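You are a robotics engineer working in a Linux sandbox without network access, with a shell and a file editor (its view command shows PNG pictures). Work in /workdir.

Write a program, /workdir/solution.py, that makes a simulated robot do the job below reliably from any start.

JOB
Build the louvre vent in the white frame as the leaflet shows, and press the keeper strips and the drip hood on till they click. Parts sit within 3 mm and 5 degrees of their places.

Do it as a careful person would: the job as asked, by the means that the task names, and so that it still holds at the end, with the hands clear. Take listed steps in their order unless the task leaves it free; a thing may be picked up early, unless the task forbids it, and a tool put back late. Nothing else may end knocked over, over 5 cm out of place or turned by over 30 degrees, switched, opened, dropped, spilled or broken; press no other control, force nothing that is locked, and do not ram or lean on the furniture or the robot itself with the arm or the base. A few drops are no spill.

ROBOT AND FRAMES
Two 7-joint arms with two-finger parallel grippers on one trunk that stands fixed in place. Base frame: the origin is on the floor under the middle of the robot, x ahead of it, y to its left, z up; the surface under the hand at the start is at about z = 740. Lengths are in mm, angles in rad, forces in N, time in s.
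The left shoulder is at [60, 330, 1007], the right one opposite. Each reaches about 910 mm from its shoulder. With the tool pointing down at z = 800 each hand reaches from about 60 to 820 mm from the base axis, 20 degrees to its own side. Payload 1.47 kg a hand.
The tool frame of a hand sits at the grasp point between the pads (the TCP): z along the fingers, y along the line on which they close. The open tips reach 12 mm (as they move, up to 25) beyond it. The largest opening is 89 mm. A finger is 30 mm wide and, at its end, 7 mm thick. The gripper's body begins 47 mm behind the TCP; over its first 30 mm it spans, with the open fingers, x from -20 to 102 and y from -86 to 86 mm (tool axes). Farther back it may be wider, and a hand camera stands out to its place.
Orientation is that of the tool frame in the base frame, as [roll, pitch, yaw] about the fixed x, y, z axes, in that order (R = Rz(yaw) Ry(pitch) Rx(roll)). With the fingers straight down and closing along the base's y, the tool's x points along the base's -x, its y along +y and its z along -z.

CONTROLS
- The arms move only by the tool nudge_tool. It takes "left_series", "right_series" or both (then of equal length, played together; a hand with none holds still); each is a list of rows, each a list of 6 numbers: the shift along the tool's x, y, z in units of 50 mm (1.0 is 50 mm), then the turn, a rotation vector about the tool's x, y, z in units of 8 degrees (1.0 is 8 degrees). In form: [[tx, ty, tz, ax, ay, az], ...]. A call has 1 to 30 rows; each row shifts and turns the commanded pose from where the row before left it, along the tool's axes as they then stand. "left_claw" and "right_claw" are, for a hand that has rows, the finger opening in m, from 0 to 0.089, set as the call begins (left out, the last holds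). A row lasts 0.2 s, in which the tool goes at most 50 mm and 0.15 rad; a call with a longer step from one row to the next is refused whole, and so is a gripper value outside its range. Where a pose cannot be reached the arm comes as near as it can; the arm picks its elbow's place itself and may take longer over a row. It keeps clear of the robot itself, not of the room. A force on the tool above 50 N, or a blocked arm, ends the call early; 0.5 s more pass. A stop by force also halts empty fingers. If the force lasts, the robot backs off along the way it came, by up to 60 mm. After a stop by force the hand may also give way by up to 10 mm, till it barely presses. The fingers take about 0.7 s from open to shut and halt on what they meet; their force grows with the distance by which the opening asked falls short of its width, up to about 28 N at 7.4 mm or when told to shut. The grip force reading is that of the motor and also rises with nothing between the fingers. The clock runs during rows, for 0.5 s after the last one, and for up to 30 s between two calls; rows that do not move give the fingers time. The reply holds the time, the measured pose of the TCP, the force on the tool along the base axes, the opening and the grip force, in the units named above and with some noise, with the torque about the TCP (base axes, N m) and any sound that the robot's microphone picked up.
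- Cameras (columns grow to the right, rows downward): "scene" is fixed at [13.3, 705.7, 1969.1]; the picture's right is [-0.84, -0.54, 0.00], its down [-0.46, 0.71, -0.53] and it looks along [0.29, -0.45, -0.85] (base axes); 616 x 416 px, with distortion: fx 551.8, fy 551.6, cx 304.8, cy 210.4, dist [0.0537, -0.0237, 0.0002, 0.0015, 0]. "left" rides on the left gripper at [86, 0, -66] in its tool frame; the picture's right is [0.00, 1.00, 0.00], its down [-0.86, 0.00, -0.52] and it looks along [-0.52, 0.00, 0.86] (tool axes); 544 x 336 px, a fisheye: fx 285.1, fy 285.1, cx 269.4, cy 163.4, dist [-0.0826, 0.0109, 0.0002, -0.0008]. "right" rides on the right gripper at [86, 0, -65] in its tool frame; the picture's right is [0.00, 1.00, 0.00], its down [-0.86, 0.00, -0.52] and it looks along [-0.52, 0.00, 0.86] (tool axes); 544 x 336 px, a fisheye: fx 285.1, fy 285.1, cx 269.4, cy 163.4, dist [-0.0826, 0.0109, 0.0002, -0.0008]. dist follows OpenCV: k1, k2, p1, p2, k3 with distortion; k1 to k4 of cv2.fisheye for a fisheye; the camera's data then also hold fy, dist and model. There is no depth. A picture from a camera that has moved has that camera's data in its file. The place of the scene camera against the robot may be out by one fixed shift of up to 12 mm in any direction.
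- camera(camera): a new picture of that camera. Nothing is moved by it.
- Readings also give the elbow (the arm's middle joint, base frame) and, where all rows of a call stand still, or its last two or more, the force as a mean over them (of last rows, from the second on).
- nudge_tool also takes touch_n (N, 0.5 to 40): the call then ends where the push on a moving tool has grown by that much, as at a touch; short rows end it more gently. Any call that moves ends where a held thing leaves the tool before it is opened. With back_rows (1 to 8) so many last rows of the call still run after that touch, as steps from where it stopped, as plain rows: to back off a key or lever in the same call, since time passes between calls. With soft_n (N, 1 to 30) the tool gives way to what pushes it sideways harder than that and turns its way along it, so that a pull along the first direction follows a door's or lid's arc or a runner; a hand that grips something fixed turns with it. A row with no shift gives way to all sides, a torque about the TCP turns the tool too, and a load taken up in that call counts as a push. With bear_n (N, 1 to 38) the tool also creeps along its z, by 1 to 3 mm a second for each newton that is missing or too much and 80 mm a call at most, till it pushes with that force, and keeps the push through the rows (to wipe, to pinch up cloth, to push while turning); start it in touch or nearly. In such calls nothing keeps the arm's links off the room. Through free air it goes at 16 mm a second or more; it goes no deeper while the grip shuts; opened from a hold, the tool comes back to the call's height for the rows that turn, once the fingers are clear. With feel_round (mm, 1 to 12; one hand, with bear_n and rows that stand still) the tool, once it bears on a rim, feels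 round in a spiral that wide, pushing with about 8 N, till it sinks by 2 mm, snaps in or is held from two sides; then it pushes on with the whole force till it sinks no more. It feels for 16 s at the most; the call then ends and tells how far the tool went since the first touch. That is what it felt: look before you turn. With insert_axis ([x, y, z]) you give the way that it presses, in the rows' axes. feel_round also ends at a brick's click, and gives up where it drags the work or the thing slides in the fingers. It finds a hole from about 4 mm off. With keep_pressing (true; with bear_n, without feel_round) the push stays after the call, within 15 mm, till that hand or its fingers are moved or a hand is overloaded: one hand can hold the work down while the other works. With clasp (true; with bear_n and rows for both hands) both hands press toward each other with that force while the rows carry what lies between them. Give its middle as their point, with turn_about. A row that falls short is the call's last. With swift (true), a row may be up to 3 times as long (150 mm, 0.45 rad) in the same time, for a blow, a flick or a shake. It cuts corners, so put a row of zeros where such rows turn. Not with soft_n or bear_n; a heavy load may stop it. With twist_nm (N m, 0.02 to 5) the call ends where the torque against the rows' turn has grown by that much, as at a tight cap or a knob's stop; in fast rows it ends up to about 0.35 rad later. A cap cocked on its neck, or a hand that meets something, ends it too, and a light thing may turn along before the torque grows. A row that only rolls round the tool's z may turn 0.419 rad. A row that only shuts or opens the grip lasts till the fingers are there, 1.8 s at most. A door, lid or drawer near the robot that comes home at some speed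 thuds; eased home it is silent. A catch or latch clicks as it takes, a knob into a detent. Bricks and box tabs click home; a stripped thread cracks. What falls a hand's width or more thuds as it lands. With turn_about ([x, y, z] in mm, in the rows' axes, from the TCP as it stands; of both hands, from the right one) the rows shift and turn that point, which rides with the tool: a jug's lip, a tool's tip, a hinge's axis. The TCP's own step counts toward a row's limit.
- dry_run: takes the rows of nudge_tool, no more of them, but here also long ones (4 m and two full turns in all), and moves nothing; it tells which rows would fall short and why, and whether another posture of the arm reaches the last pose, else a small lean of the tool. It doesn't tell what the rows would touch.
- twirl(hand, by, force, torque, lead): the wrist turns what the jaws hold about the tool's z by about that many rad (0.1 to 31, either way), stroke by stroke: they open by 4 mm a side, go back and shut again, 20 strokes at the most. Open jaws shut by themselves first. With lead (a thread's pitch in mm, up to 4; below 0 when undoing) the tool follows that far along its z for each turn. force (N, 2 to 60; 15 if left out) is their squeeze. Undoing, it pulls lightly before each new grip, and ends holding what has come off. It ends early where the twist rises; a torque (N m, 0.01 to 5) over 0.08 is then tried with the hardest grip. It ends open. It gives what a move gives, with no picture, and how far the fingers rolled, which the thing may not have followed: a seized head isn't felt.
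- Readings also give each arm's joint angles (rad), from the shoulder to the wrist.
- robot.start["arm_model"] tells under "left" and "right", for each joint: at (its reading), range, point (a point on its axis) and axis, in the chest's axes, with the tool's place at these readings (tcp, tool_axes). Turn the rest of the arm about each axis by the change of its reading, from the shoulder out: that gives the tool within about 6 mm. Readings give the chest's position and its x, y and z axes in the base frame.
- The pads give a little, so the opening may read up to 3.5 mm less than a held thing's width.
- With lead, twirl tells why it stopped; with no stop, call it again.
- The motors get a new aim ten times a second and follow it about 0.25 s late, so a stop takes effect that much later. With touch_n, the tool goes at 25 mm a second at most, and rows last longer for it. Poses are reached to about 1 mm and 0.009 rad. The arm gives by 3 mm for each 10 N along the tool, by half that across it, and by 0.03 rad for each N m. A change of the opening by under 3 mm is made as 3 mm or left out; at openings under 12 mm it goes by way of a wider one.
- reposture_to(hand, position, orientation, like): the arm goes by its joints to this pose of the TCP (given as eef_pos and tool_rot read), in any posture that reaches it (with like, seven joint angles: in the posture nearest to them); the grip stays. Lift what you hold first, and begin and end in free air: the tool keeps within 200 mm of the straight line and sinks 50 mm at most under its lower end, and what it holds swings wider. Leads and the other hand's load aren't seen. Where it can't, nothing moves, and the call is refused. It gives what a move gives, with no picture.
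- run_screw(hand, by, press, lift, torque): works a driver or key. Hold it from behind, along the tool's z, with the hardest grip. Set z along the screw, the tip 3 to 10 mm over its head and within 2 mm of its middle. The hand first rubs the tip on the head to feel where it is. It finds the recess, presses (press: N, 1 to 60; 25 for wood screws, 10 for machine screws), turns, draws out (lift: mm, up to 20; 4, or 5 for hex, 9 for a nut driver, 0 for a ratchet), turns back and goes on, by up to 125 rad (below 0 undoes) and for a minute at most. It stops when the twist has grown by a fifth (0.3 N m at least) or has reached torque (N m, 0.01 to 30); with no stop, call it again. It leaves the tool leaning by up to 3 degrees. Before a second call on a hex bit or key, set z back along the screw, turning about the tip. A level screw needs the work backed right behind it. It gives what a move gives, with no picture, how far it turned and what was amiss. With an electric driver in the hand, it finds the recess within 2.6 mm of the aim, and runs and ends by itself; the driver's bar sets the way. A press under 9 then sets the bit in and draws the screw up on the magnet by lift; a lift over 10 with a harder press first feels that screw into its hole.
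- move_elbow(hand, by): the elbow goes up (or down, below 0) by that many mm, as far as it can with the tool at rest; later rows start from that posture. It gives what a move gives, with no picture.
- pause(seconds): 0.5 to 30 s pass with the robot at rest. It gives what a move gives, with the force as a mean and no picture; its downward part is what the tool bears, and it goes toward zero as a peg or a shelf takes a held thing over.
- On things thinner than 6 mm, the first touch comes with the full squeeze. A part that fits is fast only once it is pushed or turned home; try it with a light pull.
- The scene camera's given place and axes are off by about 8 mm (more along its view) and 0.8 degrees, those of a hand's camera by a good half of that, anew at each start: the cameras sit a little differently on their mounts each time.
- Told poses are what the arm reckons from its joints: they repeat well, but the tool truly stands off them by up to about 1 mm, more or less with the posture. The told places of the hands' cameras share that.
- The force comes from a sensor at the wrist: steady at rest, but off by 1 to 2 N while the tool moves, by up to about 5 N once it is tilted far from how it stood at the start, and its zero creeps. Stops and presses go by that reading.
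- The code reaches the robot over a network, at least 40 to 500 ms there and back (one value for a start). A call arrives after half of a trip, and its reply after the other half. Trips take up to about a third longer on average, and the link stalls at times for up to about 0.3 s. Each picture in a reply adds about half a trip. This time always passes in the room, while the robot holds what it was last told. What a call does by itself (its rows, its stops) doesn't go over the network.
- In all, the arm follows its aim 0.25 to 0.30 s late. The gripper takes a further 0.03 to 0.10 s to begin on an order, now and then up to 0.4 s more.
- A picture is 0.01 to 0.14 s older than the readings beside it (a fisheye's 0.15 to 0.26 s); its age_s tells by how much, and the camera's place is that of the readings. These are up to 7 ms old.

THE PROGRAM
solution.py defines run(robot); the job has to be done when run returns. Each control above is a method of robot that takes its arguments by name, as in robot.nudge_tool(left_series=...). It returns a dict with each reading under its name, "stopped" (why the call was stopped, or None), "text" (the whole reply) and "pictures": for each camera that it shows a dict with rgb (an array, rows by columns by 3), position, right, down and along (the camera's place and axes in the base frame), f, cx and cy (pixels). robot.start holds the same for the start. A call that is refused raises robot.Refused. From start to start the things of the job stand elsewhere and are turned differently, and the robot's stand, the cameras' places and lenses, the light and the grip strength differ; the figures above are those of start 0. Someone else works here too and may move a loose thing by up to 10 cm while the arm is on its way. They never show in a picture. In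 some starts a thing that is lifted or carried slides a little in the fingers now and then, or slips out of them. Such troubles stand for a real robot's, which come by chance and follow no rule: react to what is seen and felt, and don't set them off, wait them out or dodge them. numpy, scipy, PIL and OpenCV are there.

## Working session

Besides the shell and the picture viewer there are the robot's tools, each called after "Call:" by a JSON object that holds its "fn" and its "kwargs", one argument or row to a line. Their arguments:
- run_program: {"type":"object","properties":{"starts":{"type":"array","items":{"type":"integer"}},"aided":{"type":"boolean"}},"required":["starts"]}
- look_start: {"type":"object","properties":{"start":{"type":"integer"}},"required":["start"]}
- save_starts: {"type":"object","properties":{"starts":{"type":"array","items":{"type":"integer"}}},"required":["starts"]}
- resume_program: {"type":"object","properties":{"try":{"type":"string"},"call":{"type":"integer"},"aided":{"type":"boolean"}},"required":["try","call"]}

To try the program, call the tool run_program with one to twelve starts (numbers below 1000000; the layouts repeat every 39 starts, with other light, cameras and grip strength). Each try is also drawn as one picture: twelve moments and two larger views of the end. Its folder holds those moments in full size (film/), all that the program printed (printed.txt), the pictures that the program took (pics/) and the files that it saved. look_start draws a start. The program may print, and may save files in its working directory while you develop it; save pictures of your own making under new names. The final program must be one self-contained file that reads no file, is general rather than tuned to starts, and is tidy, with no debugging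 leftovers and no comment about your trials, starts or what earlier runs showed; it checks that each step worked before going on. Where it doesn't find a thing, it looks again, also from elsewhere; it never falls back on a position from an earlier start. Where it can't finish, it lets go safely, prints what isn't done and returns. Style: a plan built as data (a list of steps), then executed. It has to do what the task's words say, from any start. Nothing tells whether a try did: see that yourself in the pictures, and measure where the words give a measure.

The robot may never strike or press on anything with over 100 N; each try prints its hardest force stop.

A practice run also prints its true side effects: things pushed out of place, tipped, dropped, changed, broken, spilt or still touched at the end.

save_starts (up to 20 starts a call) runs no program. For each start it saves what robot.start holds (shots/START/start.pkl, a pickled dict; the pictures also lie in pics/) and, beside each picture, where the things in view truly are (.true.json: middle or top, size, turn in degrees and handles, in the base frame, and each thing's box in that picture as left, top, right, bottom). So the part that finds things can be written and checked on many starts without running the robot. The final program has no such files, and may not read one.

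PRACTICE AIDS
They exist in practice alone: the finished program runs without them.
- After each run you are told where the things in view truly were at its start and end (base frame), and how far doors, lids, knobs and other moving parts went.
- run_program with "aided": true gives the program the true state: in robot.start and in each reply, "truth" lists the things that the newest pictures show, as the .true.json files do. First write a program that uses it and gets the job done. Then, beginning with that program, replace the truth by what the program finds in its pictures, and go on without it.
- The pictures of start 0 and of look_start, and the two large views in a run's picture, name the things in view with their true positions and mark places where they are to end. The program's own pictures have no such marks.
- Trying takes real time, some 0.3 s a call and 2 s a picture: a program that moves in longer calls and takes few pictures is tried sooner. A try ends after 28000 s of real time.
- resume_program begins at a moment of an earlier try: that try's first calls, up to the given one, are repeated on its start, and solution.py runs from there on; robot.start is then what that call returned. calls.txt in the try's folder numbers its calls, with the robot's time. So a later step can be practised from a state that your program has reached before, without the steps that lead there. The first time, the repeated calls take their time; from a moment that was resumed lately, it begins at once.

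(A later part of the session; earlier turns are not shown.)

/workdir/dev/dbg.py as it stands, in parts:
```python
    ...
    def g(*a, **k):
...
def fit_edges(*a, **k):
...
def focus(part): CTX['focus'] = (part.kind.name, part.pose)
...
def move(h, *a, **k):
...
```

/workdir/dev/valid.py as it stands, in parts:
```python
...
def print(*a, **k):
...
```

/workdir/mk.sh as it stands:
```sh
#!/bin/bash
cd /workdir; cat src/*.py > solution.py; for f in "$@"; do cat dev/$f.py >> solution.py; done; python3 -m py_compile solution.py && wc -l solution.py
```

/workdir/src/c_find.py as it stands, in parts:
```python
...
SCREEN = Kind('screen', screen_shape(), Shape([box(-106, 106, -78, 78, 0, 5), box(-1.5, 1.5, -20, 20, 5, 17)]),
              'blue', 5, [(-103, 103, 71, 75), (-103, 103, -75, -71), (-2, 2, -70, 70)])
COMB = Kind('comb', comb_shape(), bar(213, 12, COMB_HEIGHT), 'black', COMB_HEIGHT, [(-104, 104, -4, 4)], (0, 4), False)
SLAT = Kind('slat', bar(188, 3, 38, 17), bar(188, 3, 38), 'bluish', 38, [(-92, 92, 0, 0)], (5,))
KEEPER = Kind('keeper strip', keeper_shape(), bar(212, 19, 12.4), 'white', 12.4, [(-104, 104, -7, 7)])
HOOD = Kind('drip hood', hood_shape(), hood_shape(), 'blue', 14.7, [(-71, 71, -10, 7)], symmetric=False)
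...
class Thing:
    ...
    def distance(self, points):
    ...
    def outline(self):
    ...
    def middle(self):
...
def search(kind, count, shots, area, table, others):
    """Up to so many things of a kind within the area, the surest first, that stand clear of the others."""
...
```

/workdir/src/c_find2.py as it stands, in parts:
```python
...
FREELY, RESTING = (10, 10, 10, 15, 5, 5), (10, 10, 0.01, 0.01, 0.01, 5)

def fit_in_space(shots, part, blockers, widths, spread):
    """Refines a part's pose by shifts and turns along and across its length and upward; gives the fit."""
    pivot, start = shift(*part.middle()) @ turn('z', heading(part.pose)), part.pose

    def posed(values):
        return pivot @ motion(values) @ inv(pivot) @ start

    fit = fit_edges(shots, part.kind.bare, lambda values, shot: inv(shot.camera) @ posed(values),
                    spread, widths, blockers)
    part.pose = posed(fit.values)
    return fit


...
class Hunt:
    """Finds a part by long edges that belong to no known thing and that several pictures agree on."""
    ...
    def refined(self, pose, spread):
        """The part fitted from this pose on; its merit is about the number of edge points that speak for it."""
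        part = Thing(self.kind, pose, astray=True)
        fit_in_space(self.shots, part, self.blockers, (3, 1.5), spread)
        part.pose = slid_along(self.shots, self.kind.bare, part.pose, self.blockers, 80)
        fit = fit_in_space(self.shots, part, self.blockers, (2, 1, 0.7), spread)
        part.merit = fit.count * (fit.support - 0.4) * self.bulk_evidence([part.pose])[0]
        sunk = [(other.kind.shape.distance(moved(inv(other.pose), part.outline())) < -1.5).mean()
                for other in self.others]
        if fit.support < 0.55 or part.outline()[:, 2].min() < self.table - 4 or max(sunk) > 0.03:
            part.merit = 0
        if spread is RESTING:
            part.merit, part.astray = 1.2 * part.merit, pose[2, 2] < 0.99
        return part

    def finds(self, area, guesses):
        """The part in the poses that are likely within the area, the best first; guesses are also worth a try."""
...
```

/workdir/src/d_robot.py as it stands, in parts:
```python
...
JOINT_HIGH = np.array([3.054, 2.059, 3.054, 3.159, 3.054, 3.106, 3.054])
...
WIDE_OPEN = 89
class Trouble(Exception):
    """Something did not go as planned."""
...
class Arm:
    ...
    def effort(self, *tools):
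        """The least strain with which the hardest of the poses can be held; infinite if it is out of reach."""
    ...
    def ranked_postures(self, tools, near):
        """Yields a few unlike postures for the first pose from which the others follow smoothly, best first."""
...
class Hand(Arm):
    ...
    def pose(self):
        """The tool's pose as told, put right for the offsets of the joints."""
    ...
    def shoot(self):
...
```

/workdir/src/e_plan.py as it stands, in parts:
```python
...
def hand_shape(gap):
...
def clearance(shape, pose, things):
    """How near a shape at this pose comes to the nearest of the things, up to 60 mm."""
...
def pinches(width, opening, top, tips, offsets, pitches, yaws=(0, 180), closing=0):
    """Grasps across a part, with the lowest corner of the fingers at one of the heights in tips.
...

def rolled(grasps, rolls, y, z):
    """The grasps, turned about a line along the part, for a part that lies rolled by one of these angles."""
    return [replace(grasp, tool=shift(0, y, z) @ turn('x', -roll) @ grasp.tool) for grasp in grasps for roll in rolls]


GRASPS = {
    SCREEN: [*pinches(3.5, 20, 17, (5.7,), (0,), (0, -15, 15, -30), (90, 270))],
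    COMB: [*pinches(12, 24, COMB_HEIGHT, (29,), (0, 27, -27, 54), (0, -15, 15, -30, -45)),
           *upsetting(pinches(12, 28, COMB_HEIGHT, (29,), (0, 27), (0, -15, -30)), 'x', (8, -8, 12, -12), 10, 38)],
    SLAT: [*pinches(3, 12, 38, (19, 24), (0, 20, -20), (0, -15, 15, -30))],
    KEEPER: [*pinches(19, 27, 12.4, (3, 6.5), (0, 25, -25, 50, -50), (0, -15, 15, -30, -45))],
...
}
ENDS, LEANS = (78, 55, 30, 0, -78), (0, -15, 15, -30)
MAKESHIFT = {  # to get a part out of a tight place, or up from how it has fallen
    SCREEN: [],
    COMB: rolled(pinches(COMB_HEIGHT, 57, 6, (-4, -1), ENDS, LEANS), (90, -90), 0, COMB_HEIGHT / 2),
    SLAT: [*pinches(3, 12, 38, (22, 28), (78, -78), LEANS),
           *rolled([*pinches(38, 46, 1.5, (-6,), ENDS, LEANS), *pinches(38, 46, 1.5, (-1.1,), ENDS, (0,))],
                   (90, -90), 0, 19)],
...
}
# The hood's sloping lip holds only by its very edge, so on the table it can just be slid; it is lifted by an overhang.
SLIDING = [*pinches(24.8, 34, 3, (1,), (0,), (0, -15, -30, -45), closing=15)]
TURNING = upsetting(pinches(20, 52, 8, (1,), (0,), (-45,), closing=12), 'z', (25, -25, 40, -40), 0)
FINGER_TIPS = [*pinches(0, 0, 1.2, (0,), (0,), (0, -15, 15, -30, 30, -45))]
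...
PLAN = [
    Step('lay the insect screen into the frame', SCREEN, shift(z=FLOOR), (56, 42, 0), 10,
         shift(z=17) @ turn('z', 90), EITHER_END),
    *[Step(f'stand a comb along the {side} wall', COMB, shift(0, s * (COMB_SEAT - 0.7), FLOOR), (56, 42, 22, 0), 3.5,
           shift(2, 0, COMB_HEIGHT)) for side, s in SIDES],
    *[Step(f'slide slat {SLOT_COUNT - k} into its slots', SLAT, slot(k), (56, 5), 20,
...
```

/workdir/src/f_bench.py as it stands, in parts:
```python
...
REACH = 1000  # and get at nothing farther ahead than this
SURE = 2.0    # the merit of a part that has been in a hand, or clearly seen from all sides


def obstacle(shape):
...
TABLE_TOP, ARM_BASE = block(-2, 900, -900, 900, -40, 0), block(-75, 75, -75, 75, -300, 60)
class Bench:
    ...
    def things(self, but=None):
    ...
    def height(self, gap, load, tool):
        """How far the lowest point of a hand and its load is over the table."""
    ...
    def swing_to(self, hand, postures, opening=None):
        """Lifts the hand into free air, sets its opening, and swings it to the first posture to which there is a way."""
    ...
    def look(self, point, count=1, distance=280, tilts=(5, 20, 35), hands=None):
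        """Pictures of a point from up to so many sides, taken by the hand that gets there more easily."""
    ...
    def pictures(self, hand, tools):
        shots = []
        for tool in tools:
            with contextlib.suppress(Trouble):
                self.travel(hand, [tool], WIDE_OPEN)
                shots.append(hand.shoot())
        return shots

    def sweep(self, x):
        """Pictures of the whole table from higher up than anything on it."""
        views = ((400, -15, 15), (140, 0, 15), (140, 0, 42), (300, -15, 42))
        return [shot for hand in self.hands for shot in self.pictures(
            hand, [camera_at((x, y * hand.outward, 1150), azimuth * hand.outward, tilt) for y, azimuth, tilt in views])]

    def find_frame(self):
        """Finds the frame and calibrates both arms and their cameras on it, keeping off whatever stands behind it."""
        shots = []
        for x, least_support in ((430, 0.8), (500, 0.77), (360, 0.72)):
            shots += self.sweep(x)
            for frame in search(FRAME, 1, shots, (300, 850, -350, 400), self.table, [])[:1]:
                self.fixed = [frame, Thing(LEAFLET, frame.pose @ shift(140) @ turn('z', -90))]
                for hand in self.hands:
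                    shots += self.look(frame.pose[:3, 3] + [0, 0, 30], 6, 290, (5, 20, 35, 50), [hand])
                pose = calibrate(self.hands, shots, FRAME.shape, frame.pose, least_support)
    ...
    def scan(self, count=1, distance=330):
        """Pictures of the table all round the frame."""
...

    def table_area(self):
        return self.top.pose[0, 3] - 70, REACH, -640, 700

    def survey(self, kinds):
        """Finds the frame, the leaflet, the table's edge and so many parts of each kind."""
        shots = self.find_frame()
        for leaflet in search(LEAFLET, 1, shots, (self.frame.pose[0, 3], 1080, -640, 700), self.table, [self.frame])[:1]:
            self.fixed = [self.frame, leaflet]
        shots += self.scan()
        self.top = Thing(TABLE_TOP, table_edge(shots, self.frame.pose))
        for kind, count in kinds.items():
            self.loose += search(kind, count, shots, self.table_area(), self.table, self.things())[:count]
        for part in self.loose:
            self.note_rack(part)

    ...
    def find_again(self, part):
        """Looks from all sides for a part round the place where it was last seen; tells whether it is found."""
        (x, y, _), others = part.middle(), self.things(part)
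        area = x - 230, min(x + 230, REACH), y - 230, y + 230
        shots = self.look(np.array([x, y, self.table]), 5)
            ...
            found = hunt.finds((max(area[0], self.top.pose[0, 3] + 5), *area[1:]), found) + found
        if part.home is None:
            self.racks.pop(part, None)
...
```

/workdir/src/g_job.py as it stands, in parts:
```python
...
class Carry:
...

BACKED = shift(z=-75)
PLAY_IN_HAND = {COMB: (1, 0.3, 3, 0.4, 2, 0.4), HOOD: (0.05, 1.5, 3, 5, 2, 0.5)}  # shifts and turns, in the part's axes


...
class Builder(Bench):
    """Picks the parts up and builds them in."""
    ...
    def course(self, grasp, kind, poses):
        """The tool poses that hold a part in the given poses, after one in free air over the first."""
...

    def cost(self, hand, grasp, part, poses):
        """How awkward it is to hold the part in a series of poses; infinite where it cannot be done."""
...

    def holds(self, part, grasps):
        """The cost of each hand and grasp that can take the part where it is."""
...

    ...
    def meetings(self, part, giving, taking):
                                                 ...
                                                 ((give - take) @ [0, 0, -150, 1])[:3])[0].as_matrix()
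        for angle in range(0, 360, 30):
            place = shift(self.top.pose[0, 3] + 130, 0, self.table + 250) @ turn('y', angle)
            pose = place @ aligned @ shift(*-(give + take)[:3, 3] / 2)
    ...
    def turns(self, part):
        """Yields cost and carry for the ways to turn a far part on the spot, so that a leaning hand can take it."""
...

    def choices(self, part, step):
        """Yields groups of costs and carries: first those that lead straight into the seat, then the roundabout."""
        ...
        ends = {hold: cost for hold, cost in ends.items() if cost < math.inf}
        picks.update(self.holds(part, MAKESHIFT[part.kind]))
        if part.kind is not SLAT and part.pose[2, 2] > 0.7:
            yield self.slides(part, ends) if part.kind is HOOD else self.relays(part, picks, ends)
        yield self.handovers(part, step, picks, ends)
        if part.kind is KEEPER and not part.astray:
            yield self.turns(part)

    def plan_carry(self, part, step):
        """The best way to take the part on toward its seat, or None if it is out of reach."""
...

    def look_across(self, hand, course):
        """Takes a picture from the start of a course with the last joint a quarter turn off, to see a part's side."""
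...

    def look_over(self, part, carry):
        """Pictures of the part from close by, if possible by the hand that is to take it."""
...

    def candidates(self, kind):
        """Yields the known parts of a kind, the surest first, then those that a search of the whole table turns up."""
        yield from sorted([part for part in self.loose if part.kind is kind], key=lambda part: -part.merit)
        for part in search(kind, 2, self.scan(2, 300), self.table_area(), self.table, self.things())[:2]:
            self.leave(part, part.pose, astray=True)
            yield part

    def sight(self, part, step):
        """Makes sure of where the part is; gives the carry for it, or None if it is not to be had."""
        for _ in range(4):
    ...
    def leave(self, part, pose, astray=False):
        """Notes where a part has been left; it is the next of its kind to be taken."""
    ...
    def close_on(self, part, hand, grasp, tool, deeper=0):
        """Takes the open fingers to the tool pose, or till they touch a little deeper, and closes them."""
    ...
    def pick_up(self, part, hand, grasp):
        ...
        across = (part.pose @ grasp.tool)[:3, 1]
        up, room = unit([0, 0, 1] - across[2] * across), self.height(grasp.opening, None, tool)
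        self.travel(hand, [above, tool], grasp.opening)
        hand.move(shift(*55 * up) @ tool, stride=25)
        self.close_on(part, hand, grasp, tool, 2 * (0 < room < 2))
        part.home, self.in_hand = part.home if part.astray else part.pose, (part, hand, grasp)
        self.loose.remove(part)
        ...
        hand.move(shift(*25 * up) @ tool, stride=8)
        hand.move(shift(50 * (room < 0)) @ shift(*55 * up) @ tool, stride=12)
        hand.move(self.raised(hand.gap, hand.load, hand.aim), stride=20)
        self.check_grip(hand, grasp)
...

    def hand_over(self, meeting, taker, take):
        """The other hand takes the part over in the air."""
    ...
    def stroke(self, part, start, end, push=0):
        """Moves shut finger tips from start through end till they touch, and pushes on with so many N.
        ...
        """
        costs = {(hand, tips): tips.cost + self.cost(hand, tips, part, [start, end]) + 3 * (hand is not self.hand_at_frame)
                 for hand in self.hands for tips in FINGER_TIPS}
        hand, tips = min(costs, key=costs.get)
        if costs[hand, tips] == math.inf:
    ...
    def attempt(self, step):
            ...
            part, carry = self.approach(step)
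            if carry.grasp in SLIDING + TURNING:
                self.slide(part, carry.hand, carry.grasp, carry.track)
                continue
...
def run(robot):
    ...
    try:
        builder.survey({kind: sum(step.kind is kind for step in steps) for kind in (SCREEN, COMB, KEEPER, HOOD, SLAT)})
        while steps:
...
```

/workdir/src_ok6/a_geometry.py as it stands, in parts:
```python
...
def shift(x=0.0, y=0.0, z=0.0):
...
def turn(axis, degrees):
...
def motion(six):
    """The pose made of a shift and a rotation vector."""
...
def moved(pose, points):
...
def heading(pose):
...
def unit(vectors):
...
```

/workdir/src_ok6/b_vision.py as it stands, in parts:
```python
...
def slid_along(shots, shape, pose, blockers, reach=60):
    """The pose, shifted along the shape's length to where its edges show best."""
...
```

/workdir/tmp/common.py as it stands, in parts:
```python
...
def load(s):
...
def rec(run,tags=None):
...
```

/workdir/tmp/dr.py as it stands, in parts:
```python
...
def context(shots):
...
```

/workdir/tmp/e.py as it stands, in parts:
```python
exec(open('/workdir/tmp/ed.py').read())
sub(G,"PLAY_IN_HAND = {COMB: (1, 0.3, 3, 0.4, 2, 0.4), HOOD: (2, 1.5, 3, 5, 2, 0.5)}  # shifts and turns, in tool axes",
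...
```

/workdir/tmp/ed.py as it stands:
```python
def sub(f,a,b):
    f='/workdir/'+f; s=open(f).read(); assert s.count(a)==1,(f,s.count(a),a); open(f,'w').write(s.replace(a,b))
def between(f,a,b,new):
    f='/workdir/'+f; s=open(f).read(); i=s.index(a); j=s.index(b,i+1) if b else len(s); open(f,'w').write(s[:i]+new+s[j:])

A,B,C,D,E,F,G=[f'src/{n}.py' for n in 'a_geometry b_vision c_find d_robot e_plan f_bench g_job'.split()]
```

View /workdir/tmp/a.png

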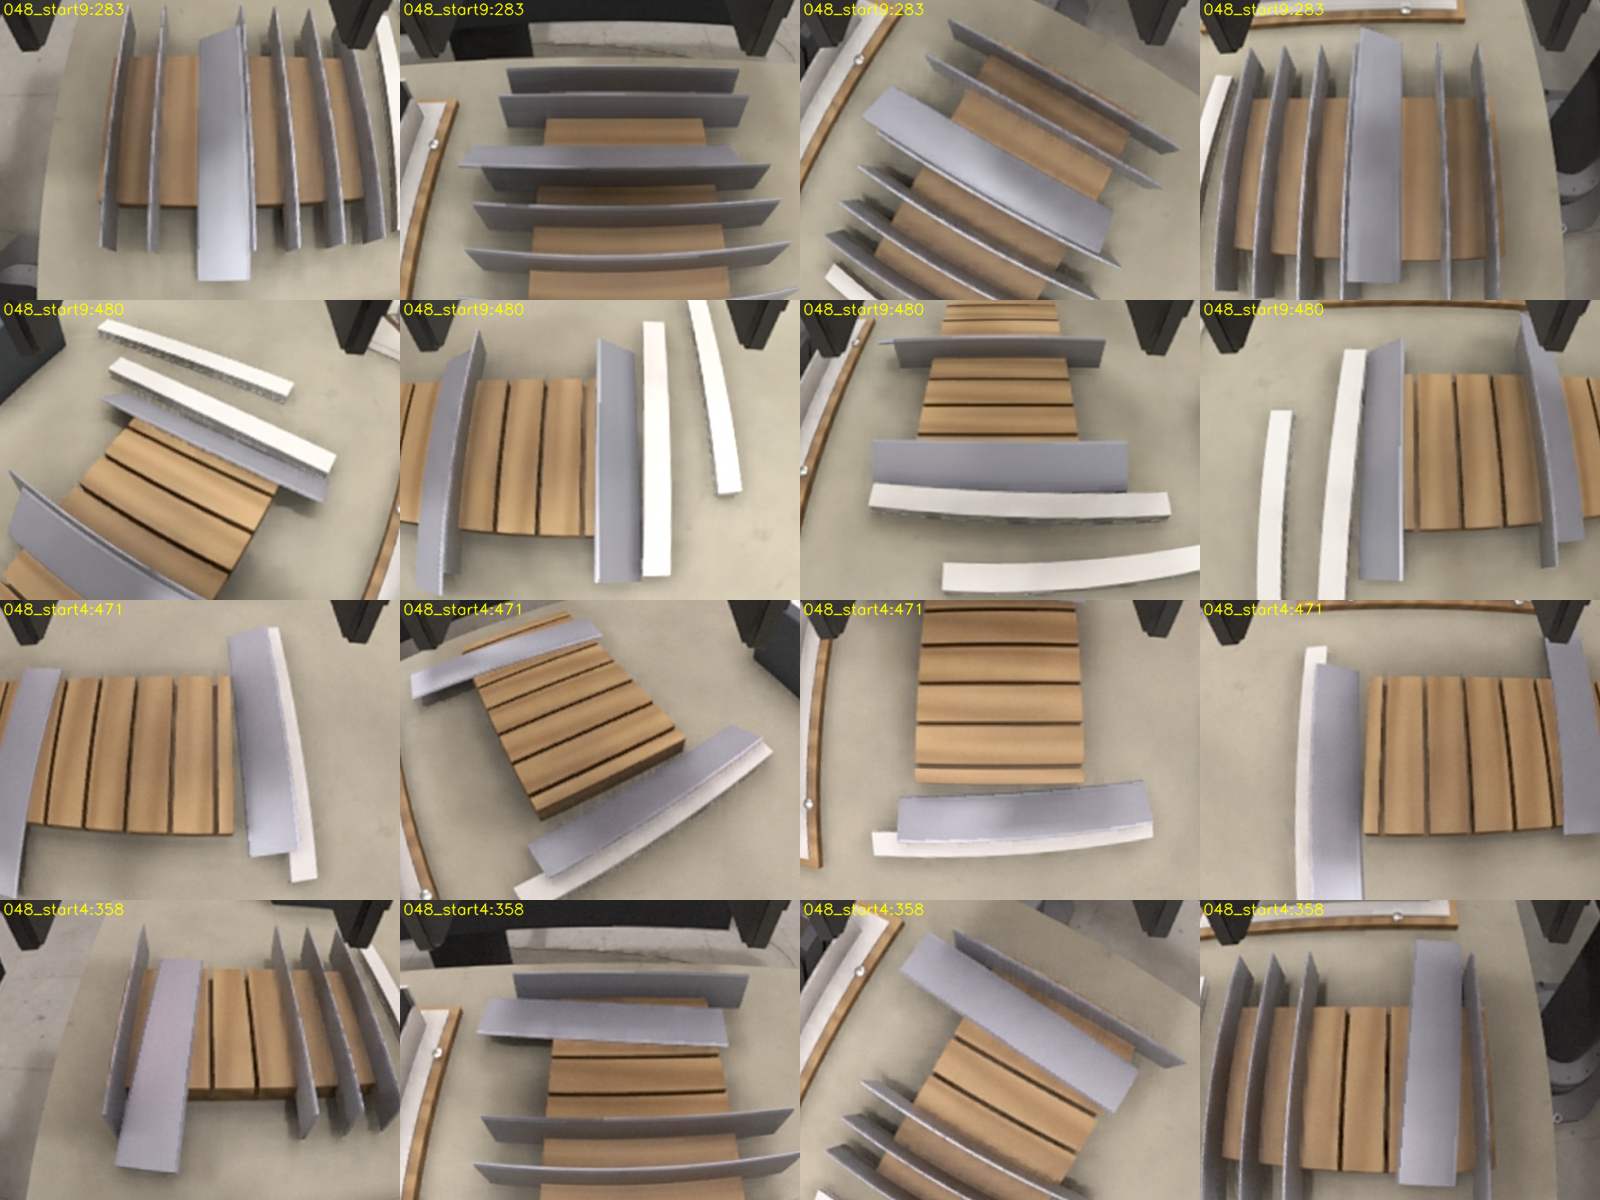

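```bash
cd /workdir && cat tmp/sl.py; cat tmp/common.py
```

```text
os_env=__import__('os').environ; os_env['PARTS']='[a-g]_'
exec(open('tmp/dr.py').read())
import re
for r in sorted(glob.glob(f'runs/{sys.argv[1]}_*')):
    S=rec(r[5:],['sight_load'])
    L=open(r+'/log.txt').read().split('\n')
    for i,l in enumerate(L):
        if ' sight_load [' not in l: continue
        n=int(l.split()[0]); true=np.array(eval(re.search(r'true (\[.*?\])',l)[1])); shots=[s for s in S if n-9<=s.n<=n]; exp=shots[0].focus
        pl=[x for x in L[:i] if 'HANDOVER' in x][-1]; g=[float(v) for v in re.search(r'grasp\((\S+) (\S+) (\S+)\|lean (\S+) (\S+)\|',pl).groups()]
        zc={'slat':19,'comb':23.45,'keeper strip':6.2,'drip hood':7.35}[exp.kind.name]
        roll=math.degrees(math.atan2(g[1],g[2]-zc)); giver=exp.pose@shift(*g[:3])@turn('x',-roll)@DOWN
        load=inv(giver)@exp.pose; blockers=[Thing(obstacle(hand_shape(20)),giver)] if 0 else []
        gap={'slat':38 if abs(roll)>45 else 3,'comb':47,'keeper strip':19 if abs(roll)>135 else 12,'drip hood':10}[exp.kind.name]
        blockers=[Thing(obstacle(hand_shape(gap)),giver)]
        out=[((exp.middle()-true)@exp.pose[:3,:3]).round(1)]
        for widths,spread,sl in (((4,2,1,0.7),(1,0.5,1,2,1,0.3),0),((4,2,1,0.7),(1,0.5,1,2,1,0.3),1),((4,2,1,0.7),(1,0.1,1,0.3,1,0.05),1)):
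            def fitted(start):
                fit=fit_edges(shots,exp.kind.bare,lambda v,s:inv(s.camera)@giver@motion(v)@inv(giver)@start,spread,widths,blockers)
                return fit.support,giver@motion(fit.values)@inv(giver)@start
            sup,P=max([fitted(giver@shift(z=slid)@turn('y',a)@load) for slid in (0,4,8) for a in (0,2,-2,4,-4,7,-7)],key=lambda t:t[0])
            if sl: sup,P=fitted(slid_along(shots,exp.kind.bare,P,blockers,8))
            t=Thing(exp.kind,P); out.append('%s r%.0f %.2f'%(((t.middle()-true)@P[:3,:3]).round(1),difference(exp.pose,P)[3],sup))
        print(r[5:],n,exp.kind.name[:4],*out,flush=True)
import pickle,glob,time,sys,os
for f in sorted(glob.glob('/workdir/src/[abc]_*.py')): exec(compile(open(f).read(),f,'exec'))
exec(open('/workdir/dev/pv.py').read())
np.set_printoptions(precision=2,suppress=True,linewidth=170)
lay=pickle.load(open('/workdir/tmp/lay.pkl','rb'))
M0=np.eye(4); M0[:3,:3]=np.array([[0,1,0],[-0.8566,0,-0.5159],[-0.5159,0,0.8566]]).T; M0[:3,3]=86.5,0,-66.4
def mkshot(h,pic,T,gap,lev=None):
    h.pose,h.gap,h.leverage=T,gap,lev; return Shot(h,pic)
class H:
    def __init__(s): s.mount=M0.copy(); s.calibrated=False
def load(s):
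    V=pickle.load(open(f'/workdir/runs/021_start{s}/views.pkl','rb')); hands={'left':H(),'right':H()}; out=[]
    for v in V:
        T=np.eye(4); T[:3,3]=v['pose'][0]; T[:3,:3]=v['pose'][1]
        sh=mkshot(hands[v['h']],v['pic'],T,v['gap']); sh.tag=v['tag']; out.append(sh)
    return list(hands.values()),out
def true_frame(s):
    S=[t['centre'] for t in lay[s%39] if t['name']=='louvre slat']; return shift(np.median([s[0] for s in S])+44,np.median([s[1] for s in S])-270,740)
STARTS=(0,4,7,9,15,18,22,26,29,30,32,38)
def truth(s,kind):
    nm={'screen':'insect screen','comb':'black slat comb','slat':'louvre slat','keeper strip':'white keeper strip','drip hood':'drip hood','leaflet':'leaflet'}
    if kind is FRAME: return [true_frame(s)@shift(1)]
    T=lay[s%39]
    if kind is LEAFLET: T=[t for t in pickle.load(open(f'/workdir/runs/021_start{s}/things.pkl','rb')) if t['name']=='leaflet' and -200<t['centre'][1]<400]
    out=[]
    for t in T:
        if t['name']==nm[kind.name]:
            P=shift(*t['centre'][:2],t['foot_top_z'][0])@turn('z',t['yaw']+(90 if kind in(SCREEN,COMB,KEEPER) else 0))
            out.append(P@shift(0,-96.5) if kind is LEAFLET else P)
    return out
def err(s,kind,P):
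    best=None
    for T in truth(s,kind):
        for f in ((0,180) if kind in (SCREEN,SLAT,KEEPER) else (0,)):
            d=difference(T@turn('z',f),P)[[0,1,2,5]]
            if best is None or norm(d)<norm(best): best=d
    return best if best is not None else np.full(4,999.)
def calibrated(s):
    cal=pickle.load(open('/workdir/tmp/cal.pkl','rb')); hands,shots=load(s)
    for h,m in zip(hands,cal[s][1]): h.mount=m
    return hands,shots,cal[s][0]
AREA=(240,1080,-640,700)
def draw(sh,things,sc=1.5,gam=0.8):
    im=cv2.resize((255*(sh.rgb/255)**gam).astype(np.uint8),None,fx=sc,fy=sc,interpolation=cv2.INTER_CUBIC)
    for t in things:
        idx,px,n=visible_edges(sh,t.kind.shape,inv(sh.camera)@t.pose,())
        for p in px: cv2.circle(im,tuple(np.round(((p+.5)*sc-.5)*8).astype(int)),6,(255,0,255),-1,cv2.LINE_AA,3)
    return np.ascontiguousarray(im[::-1,::-1])
KINDS={k.name:k for k in (FRAME,LEAFLET,SCREEN,COMB,SLAT,KEEPER,HOOD)}
def rec(run,tags=None):
    out=[]
    for r in pickle.load(open(glob.glob(f'/workdir/runs/{int(run):03d}_*/rec.pkl')[0] if str(run).isdigit() else f'/workdir/runs/{run}/rec.pkl','rb')):
        if tags and r['tag'] not in tags: continue
        h=H(); h.mount=r['mount']; h.calibrated=r['cal']; h.side=r['side']
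        sh=mkshot(h,r['pic'],r['tool'],r['gap'],r.get('leverage')); sh.tag=r['tag']; sh.joints=r.get('joints'); sh.n=r['n']; sh.gap=r['gap']
        sh.load=r['load'] and Thing(KINDS[r['load'][0]],r['load'][1]); sh.focus=r['focus'] and Thing(KINDS[r['focus'][0]],r['focus'][1])
        sh.fixed=[Thing(KINDS[n],p) for n,p in r['fixed']]; sh.loose=[Thing(KINDS[n],p) for n,p in r['loose']]
        out.append(sh)
    return out
```

```bash
cd /workdir && cp -r src src_ok7 && cat > tmp/e1.py <<'EOF'
exec(open('/workdir/tmp/ed.py').read()); C2='src/c_find2.py'
# ---- generic makeshift grasps
between(E,'def rolled(grasps','GRASPS = {','''def makeshifts(part):
    """Yields series of grasps from above, the firmest first, for a part in a tight place or rolled by any angle."""
    roll = math.degrees(math.atan2(part.pose[2, 1], part.pose[2, 2]))
    square, end = 90 * round(roll / 90), part.kind.hull.high[0] - 16
    for angle in (square, roll) if abs(roll - square) > 8 else (square,):
        _, y, z = moved(turn('x', angle), part.kind.hull.points).T
        width, top = np.ptp(y), min(z[y < y.min() + 1].max(), z[y > y.max() - 1].max())
        level = turn('x', -angle) @ shift(y=y.min() + width / 2)
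        places = itertools.product((1, 0.7, 0.4, 0, -1), (0, -15, 15, -30), (0, 180)) if width < 70 else ()
        for share, lean, yaw in places:
            yield (replace(grasp, tool=level @ grasp.tool, cost=grasp.cost + (20 + 2 * abs(lean)) / depth + 8 / play)
                   for depth, play in itertools.product((14, 9, 5, 2), (8, 4.5))
                   for grasp in pinches(width, max(12, round(width + play)), top,
                                        (top - depth,), (share * end,), (lean,), (yaw,)))


''')
between(E,'ENDS, LEANS = ',"# The hood's sloping lip",'')
sub(G,'''        picks.update(self.holds(part, MAKESHIFT[part.kind]))
''','''        roomy = [next((grasp for grasp in series if self.room(grasp, part, part.pose) > LEAST_ROOM), None)
                 for series in makeshifts(part)]
        picks.update(self.holds(part, [grasp for grasp in roomy if grasp]))
''')
sub(G,'''        if part.kind is KEEPER and not part.astray:
            yield self.turns(part)
''','''        if part.astray:
            yield self.shoves(part)
        elif part.kind is KEEPER:
            yield self.turns(part)
''')
between(G,'    def cost(self','    def holds(self','''    def room(self, grasp, part, pose):
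        """How near the open hand comes to other things when it takes the part in this pose."""
        return clearance(hand_shape(grasp.opening), pose @ grasp.tool, [self.top, *self.obstacles(part)])

    def cost(self, hand, grasp, part, poses):
        """How awkward it is to hold the part in a series of poses; infinite where it cannot be done."""
        above, *_, tool = self.course(grasp, part.kind, poses)
        strain = hand.effort(above, tool)
        if strain > 8:
            return math.inf
        room = self.room(grasp, part, poses[-1])
        if room < LEAST_ROOM or clearance(hand_shape(grasp.opening), above, self.fixed) < 12:
            return math.inf
        return strain + max(0, 3 - room)

''')
sub(G,'BACKED = shift(z=-75)\n','BACKED = shift(z=-75)\nLEAST_ROOM = 0.3\n')
sub(G,'    def choices(self','''    def strokes(self, part, start, end):
        """The cost of each hand and lean with which shut finger tips can go from start to end."""
        return {(hand, tips): tips.cost + 3 * (hand is not self.hand_at_frame)
                + max(self.cost(hand, tips, part, [start, pose]) for pose in between(start, end, 30, 90))
                for hand in self.hands for tips in FINGER_TIPS}

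    def shoves(self, part):
        """Yields cost and carry for the ways to push a fallen part by one end, till the other stands out freely."""
        obstacles, hull = self.obstacles(part), part.kind.hull
        for sign, way in itertools.product((1, -1), (50, 90)):
            along = sign * part.pose[:3, 0]
            behind = shift(*part.middle() - along * hull.high[0]) @ turn('z', heading(part.pose) + 90 - 90 * sign)
            pushed = Thing(part.kind, shift(*way * behind[:3, 0]) @ part.pose)
            rooms = [clearance(hull, pose, obstacles) for pose in (part.pose, pushed.pose)]
            if rooms[1] > min(rooms[0], 0) - 3 and self.is_over_table(pushed.middle(), 40):
                free = min(thing.distance(pushed.middle() + along * (hull.high[0] - 20)) for thing in obstacles)
                for aside, depth in itertools.product((0, 6, -6), (6, 3, 0.8)):
                    track = [behind @ shift(x, aside, -depth) for x in (-28, way - 25)]
                    for hold, cost in self.strokes(part, *track).items():
                        yield cost + 3 / depth + abs(aside) / 3 - min(free, 50) / 5, Carry(*hold, track=track)

    def choices(self''')
between(G,'        costs = {(hand, tips): tips.cost + self.cost(hand, tips, part, [start, end])','        hand, tips = min(costs','''        costs = self.strokes(part, start, end)
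''')
sub(G,'''            if carry.grasp in SLIDING + TURNING:
''','''            if carry.grasp in FINGER_TIPS:
                self.stroke(part, *carry.track)
                continue
            if carry.grasp in SLIDING + TURNING:
''')
sub(G,'''        up, room = unit([0, 0, 1] - across[2] * across), self.height(grasp.opening, None, tool)
''','''        up = unit([0, 0, 1] - across[2] * across)
''')
sub(G,'''        self.close_on(part, hand, grasp, tool, 2 * (0 < room < 2))
''','''        self.close_on(part, hand, grasp, tool, 0 if grasp in GRASPS[part.kind] else 2.5)
''')
sub(G,'''        hand.move(shift(50 * (room < 0)) @ shift(*55 * up) @ tool, stride=12)
''','''        overhangs = self.height(grasp.opening, None, tool) < 0
        hand.move(shift(50 * overhangs) @ shift(*55 * up) @ tool, stride=12)
''')
# ---- sight_load
between(G,'    def look_across(','    def look_over(','''    def look_across(self, hand, course, angle=90):
        """Takes a picture from the start of a course with the last joint turned off, to see a part's side."""
        turned = [joints - np.eye(7)[6] * math.radians(angle) * np.sign(joints[6]) * s
                  for joints in hand.ranked_postures(course, hand.joints) for s in (1, -1)]
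        self.swing_to(hand, [joints for joints in turned if abs(joints[6]) < JOINT_HIGH[6]], WIDE_OPEN)
        return hand.shoot()

''')
between(G,'        shots = []\n        with contextlib.suppress(Trouble):\n            shots.append(self.look_across(taker','    def hand_over(','''        shots = []
        for angle in (90, -45):
            with contextlib.suppress(Trouble):
                shots.append(self.look_across(taker, course, angle))
        self.swing_to(taker, taker.ranked_postures(course, taker.joints), WIDE_OPEN)
        if len(shots) < 2:
            shots.append(taker.shoot())
        kind, blockers = giver.load.kind, [Thing(obstacle(hand_shape(round(giver.gap))), giver.pose)]

        def fitted(pose):
            part = Thing(kind, pose)
            part.merit = fit_in_space(shots, part, blockers, (4, 2, 1, 0.7), PLAY_IN_FINGERS, giver.pose).support
            return part

        seen = max((fitted(giver.pose @ shift(z=slid) @ turn('y', angle) @ giver.load.pose)
                    for slid in (0, 4, 8) for angle in (0, 2, -2, 4, -4, 7, -7)), key=lambda part: part.merit)
        seen = fitted(slid_along(shots, kind.bare, seen.pose, blockers, 8))
        if seen.merit < 0.45:
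            raise Trouble(f'the {kind.name} is not as expected in the fingers')
        return seen.pose

''')
sub(G,"PLAY_IN_HAND = {","PLAY_IN_FINGERS = (1, 0.3, 1, 1.5, 1, 0.2)  # shifts and turns, in the tool's axes\nPLAY_IN_HAND = {")
between(C2,'def fit_in_space(','    fit = fit_edges(','''def fit_in_space(shots, part, blockers, widths, spread, axes=None):
    """Refines a part's pose by shifts and turns in the axes, or else in level ones along its length; gives the fit."""
    start = part.pose
    if axes is None:
        axes = shift(*part.middle()) @ turn('z', heading(start))

    def posed(values):
        return axes @ motion(values) @ inv(axes) @ start

''')
sub(G,'for angle in range(0, 360, 30):\n            place','for angle in range(5, 360, 30):\n            place')
# ---- keep searches on the table
between(F,'    def table_area(self)','    def survey(self','''    def table_area(self):
        return np.array([(self.top.pose[0, 3], REACH), (-640, 700)])

    def is_over_table(self, point, margin=0):
        low, high = self.table_area().T
        return ((point[:2] > low + margin) & (point[:2] < high - margin)).all()

    def seek(self, kind, count, shots, area, others):
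        """Parts that stand upright in the area, the surest first. They may overhang the table's edge."""
        found = search(kind, count, shots, area.ravel() - [70, 0, 0, 0], self.table, others)
        return [part for part in found if self.is_over_table(part.middle())]

''')
sub(F,'''search(kind, count, shots, self.table_area(), self.table, self.things())[:count]''','''self.seek(kind, count, shots, self.table_area(), self.things())[:count]''')
between(F,'        (x, y, _), others = part.middle()','        if part.home is None','''        limits, others = self.table_area(), self.things(part)
        spot = np.clip(part.middle()[:2], *(limits + [20, -20]).T)
        area = np.clip(spot[:, None] + [-230, 230], limits[:, :1], limits[:, 1:])
        shots = self.look(np.r_[spot, self.table], 5)
        guesses = self.seek(part.kind, 1, shots, area, others)[:2]
        found = [guess for guess in guesses if guess.merit > LIKELY]
        if len(shots) > 1:
            hunt = Hunt(part.kind, shots, self.table, others, self.racks.values())
            found = [find for find in hunt.finds(area.ravel(), guesses) if self.is_over_table(find.middle())] + found
''')
sub(F,"SURE = 2.0    # the merit of a part that has been in a hand, or clearly seen from all sides\n","SURE = 2.0    # the merit of a part that has been in a hand, or clearly seen from all sides\nLIKELY = 0.45  # and the least merit with which a part that is sought from close by counts as found\n")
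sub(G,'''        for part in search(kind, 2, self.scan(2, 300), self.table_area(), self.table, self.things())[:2]:
''','''        for part in self.seek(kind, 2, self.scan(2, 300), self.table_area(), self.things())[:2]:
''')
EOF
python3 tmp/e1.py && ./mk.sh && grep -n "MAKESHIFT\|rolled(" src/*.py dev/*.py
```

```text
1838 solution.py
```

```bash
cd /workdir && cat > tmp/e2.py <<'EOF'
exec(open('/workdir/tmp/ed.py').read())
between(G,'    def candidates(self','    def sight(self','''    def candidates(self, kind):
        """Yields the known parts of a kind, the surest first; if some are missing, also those of a new search."""
        yield from sorted([part for part in self.loose if part.kind is kind], key=lambda part: -part.merit)
        if sum(thing.kind is kind for thing in self.things()) < NEEDED[kind]:
            for part in self.seek(kind, 2, self.scan(2, 300), self.table_area(), self.things())[:2]:
                self.leave(part, part.pose, astray=True)
                yield part

''')
s=open('/workdir/'+E).read().rstrip('\n')+'''
NEEDED = {kind: sum(step.kind is kind for step in PLAN) for kind in (SCREEN, COMB, KEEPER, HOOD, SLAT)}
'''
open('/workdir/'+E,'w').write(s)
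sub(G,"builder.survey({kind: sum(step.kind is kind for step in steps) for kind in (SCREEN, COMB, KEEPER, HOOD, SLAT)})","builder.survey()")
sub(F,"def survey(self, kinds):","def survey(self):")
sub(F,"the table's edge and so many parts of each kind.","the table's edge and the parts.")
sub(F,"in kinds.items():","in NEEDED.items():")
EOF
python3 tmp/e2.py && ./mk.sh && cat > tmp/p3.py <<'EOF'
os_env=__import__('os').environ; os_env['PARTS']='[a-g]_'
exec(open('tmp/dr.py').read())
import re
class R: start=pickle.load(open('/workdir/shots/0/start.pkl','rb'))
def G(g):
    z=g.tool[:3,2]; return '(%d %d %d|%d,%d w%.0f o%d)'%(*(round(v) for v in (*g.tool[:3,3],math.degrees(math.asin(-z[0])),math.degrees(math.atan2(z[1],-z[2])))),g.width,g.opening)
def show(c):
    if c is None: return 'NONE'
    if c.grasp in FINGER_TIPS: return 'SHOVE %s %s -> %s'%(c.hand.side,c.track[0][:3,3],c.track[1][:3,3])
    return c.hand.side+G(c.grasp)+(' relay' if c.track and not c.onward else '')+(' > '+G(c.onward.grasp) if c.onward else '')
for a in sys.argv[1:]:
    r,n=a.split(':'); S=rec(r,['find_again','look_over']); first=[x for x in S if x.tag=='look_over'][0].loose; FIRST=lambda sh:first
    shots=[s for s in S if s.tag=='find_again' and s.n<=int(n)][-5:]; focus=shots[0].focus
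    loose=[t for t in shots[0].loose if not np.allclose(t.pose,focus.pose)]
    b=Builder(R); b.fixed=list(shots[0].fixed); b.frame=b.fixed[0]; b.table=b.frame.pose[2,3]; b.top=Thing(TABLE_TOP,b.frame.pose@shift(-199))
    b.loose=[*loose,focus]; b.racks=dict(enumerate(context(shots)[1])); b.look=lambda *a,**k:shots; focus.home=focus.pose
    b.find_again(focus); st=[p for p in PLAN if p.kind is focus.kind][0]
    for i in range(3):
        t=time.time(); c=b.plan_carry(focus,st)
        print(a,focus.middle().round(),'tilt %.0f'%math.degrees(math.acos(np.clip(focus.pose[2,2],-1,1))),'%.1fs'%(time.time()-t),show(c),flush=True)
        if c is None or c.grasp not in FINGER_TIPS: break
        d=(c.track[1]-c.track[0])[:3,3]; focus.pose=shift(*unit(d)*(norm(d)-3))@focus.pose
    if not(c and c.grasp in FINGER_TIPS):
        t=time.time(); print('    else',show(min(b.shoves(focus),key=lambda o:o[0] ,default=(0,None))[1]),'%.1fs'%(time.time()-t))
EOF
export OMP_NUM_THREADS=1 OPENBLAS_NUM_THREADS=1; (python3 tmp/p3.py 048_start9:283 048_start9:480 048_start9:145 & python3 tmp/p3.py 048_start4:471 048_start4:358 048_start4:209; wait) 2>&1 | tail -40
```

```text
1840 solution.py
048_start9:283 [456. 237. 767.] tilt 55 5.5s right(-78 1 19|0,-55 w33 o41) > (3 0 46|15,0 w3 o12)
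048_start4:471 [597. 324. 751.] tilt 57 8.2s SHOVE left [604.03 202.51 747.56] -> [598.44 295.34 747.56]
048_start4:471 [591. 414. 751.] tilt 57 5.8s left(-55 -11 26|0,57 w33 o41) > (23 0 46|15,0 w3 o12)
    else SHOVE left [456.36 114.68 761.13] -> [455.92 207.68 761.13] 11.4s
048_start9:480 [586. 256. 752.] tilt 51 8.7s SHOVE left [586.54 378.27 745.85] -> [586.26 325.27 745.85]
    else SHOVE left [598.62 292.34 747.56] -> [595.44 345.25 747.56] 6.7s
048_start4:358 [407. 280. 758.] tilt 85 5.0s left(-84 27 19|15,-90 w38 o46) > (0 0 43|0,0 w3 o12)
048_start9:480 [586. 206. 752.] tilt 51 8.7s NONE
    else SHOVE right [584.98  84.27 745.46] -> [585.26 137.27 745.46] 6.1s
048_start9:145 [704. 101. 746.] tilt 90 3.9s left(-63 -20 23|0,90 w47 o55) > (0 0 54|0,0 w12 o24)
    else SHOVE left [398.42 158.57 751.98] -> [402.2  211.43 751.98] 11.2s
048_start4:209 [ 479. -125.  762.] tilt 89 4.4s right(0 15 23|0,-90 w47 o55) > (57 0 57|15,0 w12 o24)
    else SHOVE left [694.59 235.17 742.99] -> [698.46 182.31 742.99] 3.2s
    else SHOVE right [ 612.76 -107.73  756.13] -> [ 560.18 -114.45  756.13] 14.1s
```

```bash
cd /workdir && cat > tmp/e3.py <<'EOF'
exec(open('/workdir/tmp/ed.py').read()); C2='src/c_find2.py'
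between(G,'        roomy = [next((grasp','        if part.kind is not SLAT','''        picks.update(self.holds(part, self.makeshift(part, part.pose)))
''')
sub(G,'    def cost(self','''    def makeshift(self, part, pose):
        """The firmest makeshift grasps for which there is room when the part is in this pose."""
        roomy = [(grasp for grasp in series if self.room(grasp, part, pose) > LEAST_ROOM) for series in makeshifts(part)]
        return [grasp for series in roomy for grasp in itertools.islice(series, 1)]

    def cost(self''')
between(G,'                free = min(thing.distance','                for aside, depth','''                gain = min(len(self.makeshift(part, pushed.pose)), 16) + way / 30
''')
sub(G,"- min(free, 50) / 5,","- gain,")
sub(G,"till the other stands out freely","to where it can be gripped")
sub(E,"            yield (replace(grasp, tool=level","            yield [replace(grasp, tool=level")
sub(E,"(lean,), (yaw,)))","(lean,), (yaw,))]")
sub(E,"(14, 9, 5, 2)","(14, 9, 5, 1.5)")
between(C2,'        if fit.support < 0.55 or part.outline()','        if spread is RESTING','''        depth = self.table - part.outline()[:, 2].min()
        part.pose = shift(z=max(0, depth)) @ part.pose
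        if fit.support < 0.55 or depth > 4 or max(sunk) > 0.03:
            part.merit = 0
''')
EOF
python3 tmp/e3.py && ./mk.sh; export OMP_NUM_THREADS=1 OPENBLAS_NUM_THREADS=1; (python3 tmp/p3.py 048_start9:283 048_start9:480 048_start9:145 & python3 tmp/p3.py 048_start4:471 048_start4:358 048_start4:209; wait) 2>&1 | tail -40
```

```text
1845 solution.py
048_start9:283 [456. 237. 767.] tilt 55 5.2s right(-78 1 19|0,-55 w33 o41) > (3 0 46|15,0 w3 o12)
048_start4:471 [597. 324. 752.] tilt 57 10.0s SHOVE left [598.04 202.14 748.35] -> [592.45 294.98 748.35]
048_start4:471 [591. 414. 752.] tilt 57 5.2s left(-55 -12 27|0,57 w33 o41) > (23 0 46|15,0 w3 o12)
    else SHOVE left [598.62 292.34 748.35] -> [593.03 385.17 748.35] 9.3s
048_start4:358 [407. 280. 758.] tilt 85 4.4s left(-84 27 19|15,-90 w38 o46) > (0 0 43|0,0 w3 o12)
    else SHOVE left [455.21 358.68 761.59] -> [455.65 265.68 761.59] 13.9s
048_start9:480 [586. 256. 753.] tilt 51 13.3s SHOVE left [586.54 378.27 747.58] -> [586.26 325.27 747.58]
048_start9:480 [586. 206. 753.] tilt 51 4.9s left(-78 -9 27|0,51 w31 o39) > (3 0 46|15,0 w3 o12)
    else SHOVE left [398.42 158.57 751.98] -> [402.2  211.43 751.98] 11.5s
048_start4:209 [ 479. -125.  762.] tilt 89 4.0s right(0 15 23|0,-90 w47 o55) > (57 0 57|15,0 w12 o24)
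    else SHOVE left [586.28 328.27 752.78] -> [585.78 235.27 752.78] 12.3s
048_start9:145 [704. 101. 746.] tilt 90 3.5s left(-63 -20 23|0,90 w47 o55) > (0 0 54|0,0 w12 o24)
    else SHOVE left [694.59 235.17 742.99] -> [701.38 142.42 742.99] 3.3s
    else SHOVE right [ 612.76 -107.73  759.13] -> [ 520.51 -119.53  759.13] 12.9s
```

```bash
cd /workdir && export OMP_NUM_THREADS=1 OPENBLAS_NUM_THREADS=1; (python3 tmp/p2.py 3 4 9 & python3 tmp/p2.py 21 22 26; wait) 2>&1 | cut -c1-170 | tail -60
```

```text
21.0 slat [411. 264. 758.] tilt 85 pitch -0 4.1s left(55 -12 19|0,90) > (0 0 43|0,0) z: [-0.71 -0.66  0.23] [-0.69  0.72 -0.09] strain 0.4 0.3
3.0 slat [489. 104. 772.] tilt 89 pitch -20 4.5s right(-55 -12 19|0,90) > (0 0 43|0,0) z: [-0.74  0.66 -0.1 ] [-0.59 -0.72 -0.38] strain 0.4 0.3
3.1 keeper [725. 284. 746.] tilt 180 pitch -0 4.4s left(0 0 -16|0,180) > (-50 0 28|0,0) z: [-0.08 -0.99  0.12] [ 0.08  0.99 -0.12] strain 0.9 0.9
3.2 comb [ 661. -234.  763.] tilt 0 pitch 0 0.5s right(0 0 54|0,0)
21.1 keeper [571. 268. 769.] tilt 162 pitch -11 5.3s left(0 2 -3|0,-166) > (-50 0 28|0,0) z: [-0.18 -0.98 -0.08] [-0.03  0.98  0.19] strain 0.8 1.0
3.3 screen [ 472. -380.  748.] tilt 0 pitch -0 0.1s right(0 0 30|0,0)
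3.4 keeper [585. 148. 770.] tilt 14 pitch 13 1.1s left(25 0 28|0,0)
21.2 comb [432. -91. 761.] tilt 85 pitch 0 3.7s left(-97 31 23|15,-90) > (0 0 54|0,0) z: [-0.76 -0.6  -0.26] [-0.33  0.7  -0.64] strain 0.3 0.3
21.3 screen [ 479. -378.  748.] tilt 0 pitch 0 0.1s right(0 0 30|0,0)
3.5 slat [456. 255. 759.] tilt 90 pitch 0 3.7s right(-78 12 19|0,-90) > (0 0 43|0,0) z: [-0.37  0.65 -0.67] [-0.64 -0.7  -0.32] strain 0.2 0.3
3.6 comb [ 481. -176.  767.] tilt 0 pitch -0 0.9s left(0 0 54|0,0)
21.4 keeper [574. 187. 749.] tilt 84 pitch 0 4.8s left(-63 20 6|0,-90) > (0 0 28|0,0) z: [-0.73 -0.68 -0.06] [-0.61  0.69 -0.4 ] strain 0.5 0.3
21.5 slat [433. 141. 781.] tilt 88 pitch -13 4.1s left(55 12 19|0,-90) > (0 0 43|0,0) z: [-0.73 -0.66 -0.16] [-0.68  0.72  0.16] strain 0.3 0.4
21.6 comb [444. -10. 776.] tilt 95 pitch -9 4.5s right(0 -15 23|0,90) > (57 0 57|15,0) z: [-0.69  0.63 -0.35] [-0.45 -0.75 -0.48] strain 0.3 0.3
3.7 drip h [ 481. -148.  752.] tilt 86 pitch 0 17.3s right(0 0 24|0,0) relay
21.7 drip h [ 319. -298.  752.] tilt 90 pitch -0 6.8s left(0 13 7|0,-90) > (57 0 13|15,0) z: [-0.1  -0.68 -0.73] [ 0.21  0.7  -0.68] strain 0.3 0.4
3.8 slat [431. 188. 759.] tilt 90 pitch -0 4.6s right(55 12 19|0,-90) > (0 0 43|0,0) z: [-0.73  0.66 -0.16] [-0.55 -0.72 -0.43] strain 0.4 0.3
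21.8 slat [373. 299. 760.] tilt 85 pitch -0 4.4s left(75 -15 19|-15,90) > (0 0 43|0,0) z: [-0.78 -0.61  0.16] [-0.62  0.73 -0.28] strain 0.4 0.3
22.0 slat [587. 332. 758.] tilt 89 pitch 2 4.0s left(-55 12 19|0,-90) > (0 0 43|0,0) z: [-0.59 -0.66 -0.46] [-0.32  0.72 -0.62] strain 0.6 0.2
4.0 slat [417. 302. 771.] tilt 21 pitch -0 4.9s left(78 0 57|0,0) > (-23 0 46|-15,0) z: [ 0.03 -0.11 -0.99] [ 0.03  0.15 -0.99] strain 0.0 0.0
22.1 keeper [710. 330. 746.] tilt 0 pitch -0 1.3s left(0 0 28|0,0)
4.1 comb [344. 108. 746.] tilt 90 pitch -0 4.3s left(63 -20 23|0,90) > (0 0 54|0,0) z: [-0.72 -0.66 -0.19] [-0.53  0.71 -0.48] strain 0.5 0.3
4.2 screen [ 452. -291.  748.] tilt 0 pitch -0 0.1s right(0 0 30|0,0)
4.3 keeper [744. 307. 746.] tilt 0 pitch 0 0.8s left(0 0 28|0,0)
9.0 slat [482. 181. 777.] tilt 2 pitch -2 0.9s left(0 0 48|0,0)
9.1 comb [758.  91. 746.] tilt 90 pitch 0 6.8s left(7 0 27|-15,0) relay
9.2 screen [ 493. -314.  780.] tilt 14 pitch -11 0.1s right(0 0 30|0,0)
22.2 comb [511. -61. 762.] tilt 89 pitch 0 14.2s right(0 0 24|0,0) relay
22.3 screen [ 549. -144.  764.] tilt 12 pitch -0 0.1s right(0 0 30|0,0)
22.5 slat [550. 406. 763.] tilt 3 pitch -1 0.7s left(0 0 43|0,0)
9.3 keeper [647. 305. 746.] tilt 180 pitch 0 5.0s left(0 0 -20|0,180) > (-50 0 28|0,0) z: [ 0.08 -0.99 -0.12] [-0.08  0.99  0.12] strain 0.9 1.0
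22.6 comb [543. -10. 761.] tilt 56 pitch 0 5.3s right(-7 0 27|15,0) relay
9.4 slat [506. 125. 781.] tilt 84 pitch 2 5.4s right(31 -12 19|0,90) > (-23 0 46|-15,0) z: [-0.46  0.64 -0.62] [-0.55 -0.75 -0.36] strain 0.2 0.3
22.7 drip h [ 520. -159.  747.] tilt 0 pitch -0 5.6s right(0 0 26|0,0) relay
9.5 drip h [ 392. -278.  744.] tilt 140 pitch -0 7.0s right(23 -14 -8|0,140) > (-45 0 10|0,0) z: [-0.15  0.92 -0.35] [-0.42 -0.91 -0.03] strain 0.6 0.5
22.8 slat [460. 333. 766.] tilt 59 pitch -11 4.8s left(-78 -17 19|0,90) > (0 0 43|0,0) z: [-0.37 -0.66 -0.66] [-0.65  0.69 -0.33] strain 0.2 0.3
9.6 slat [445. 207. 760.] tilt 87 pitch -2 4.2s left(78 -12 19|0,90) > (0 0 43|0,0) z: [-0.5  -0.65 -0.58] [-0.08  0.7  -0.71] strain 0.2 0.3
26.0 slat [372. 110. 770.] tilt 89 pitch -7 4.7s right(-55 -12 19|0,90) > (0 0 43|0,0) z: [-0.74  0.66 -0.1 ] [-0.59 -0.72 -0.38] strain 0.5 0.3
26.1 keeper [476.  49. 783.] tilt 170 pitch -10 5.7s left(-63 0 -11|0,-180) > (0 0 28|0,0) z: [-0.05 -0.98 -0.18] [0.05 0.98 0.18] strain 1.0 1.0
26.2 comb [ 669. -220.  746.] tilt 90 pitch -0 3.9s right(-63 20 23|0,-90) > (0 0 54|0,0) z: [-0.74  0.66 -0.07] [-0.66 -0.71  0.27] strain 0.3 0.5
26.3 screen [ 462. -400.  748.] tilt 0 pitch -0 0.1s right(0 0 30|0,0)
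26.4 keeper [680.  61. 746.] tilt 180 pitch -0 5.3s right(90 0 -16|0,180) > (0 0 28|0,0) z: [-0.25  0.97 -0.04] [ 0.25 -0.97  0.04] strain 0.8 1.2
26.6 comb [ 405. -270.  762.] tilt 90 pitch -0 3.9s right(-36 15 23|0,-90) > (27 0 54|0,0) z: [-0.75  0.65 -0.08] [-0.65 -0.71  0.27] strain 0.3 0.5
26.7 drip h [ 402. -397.  747.] tilt 0 pitch 0 5.8s right(0 0 26|0,0) relay
```

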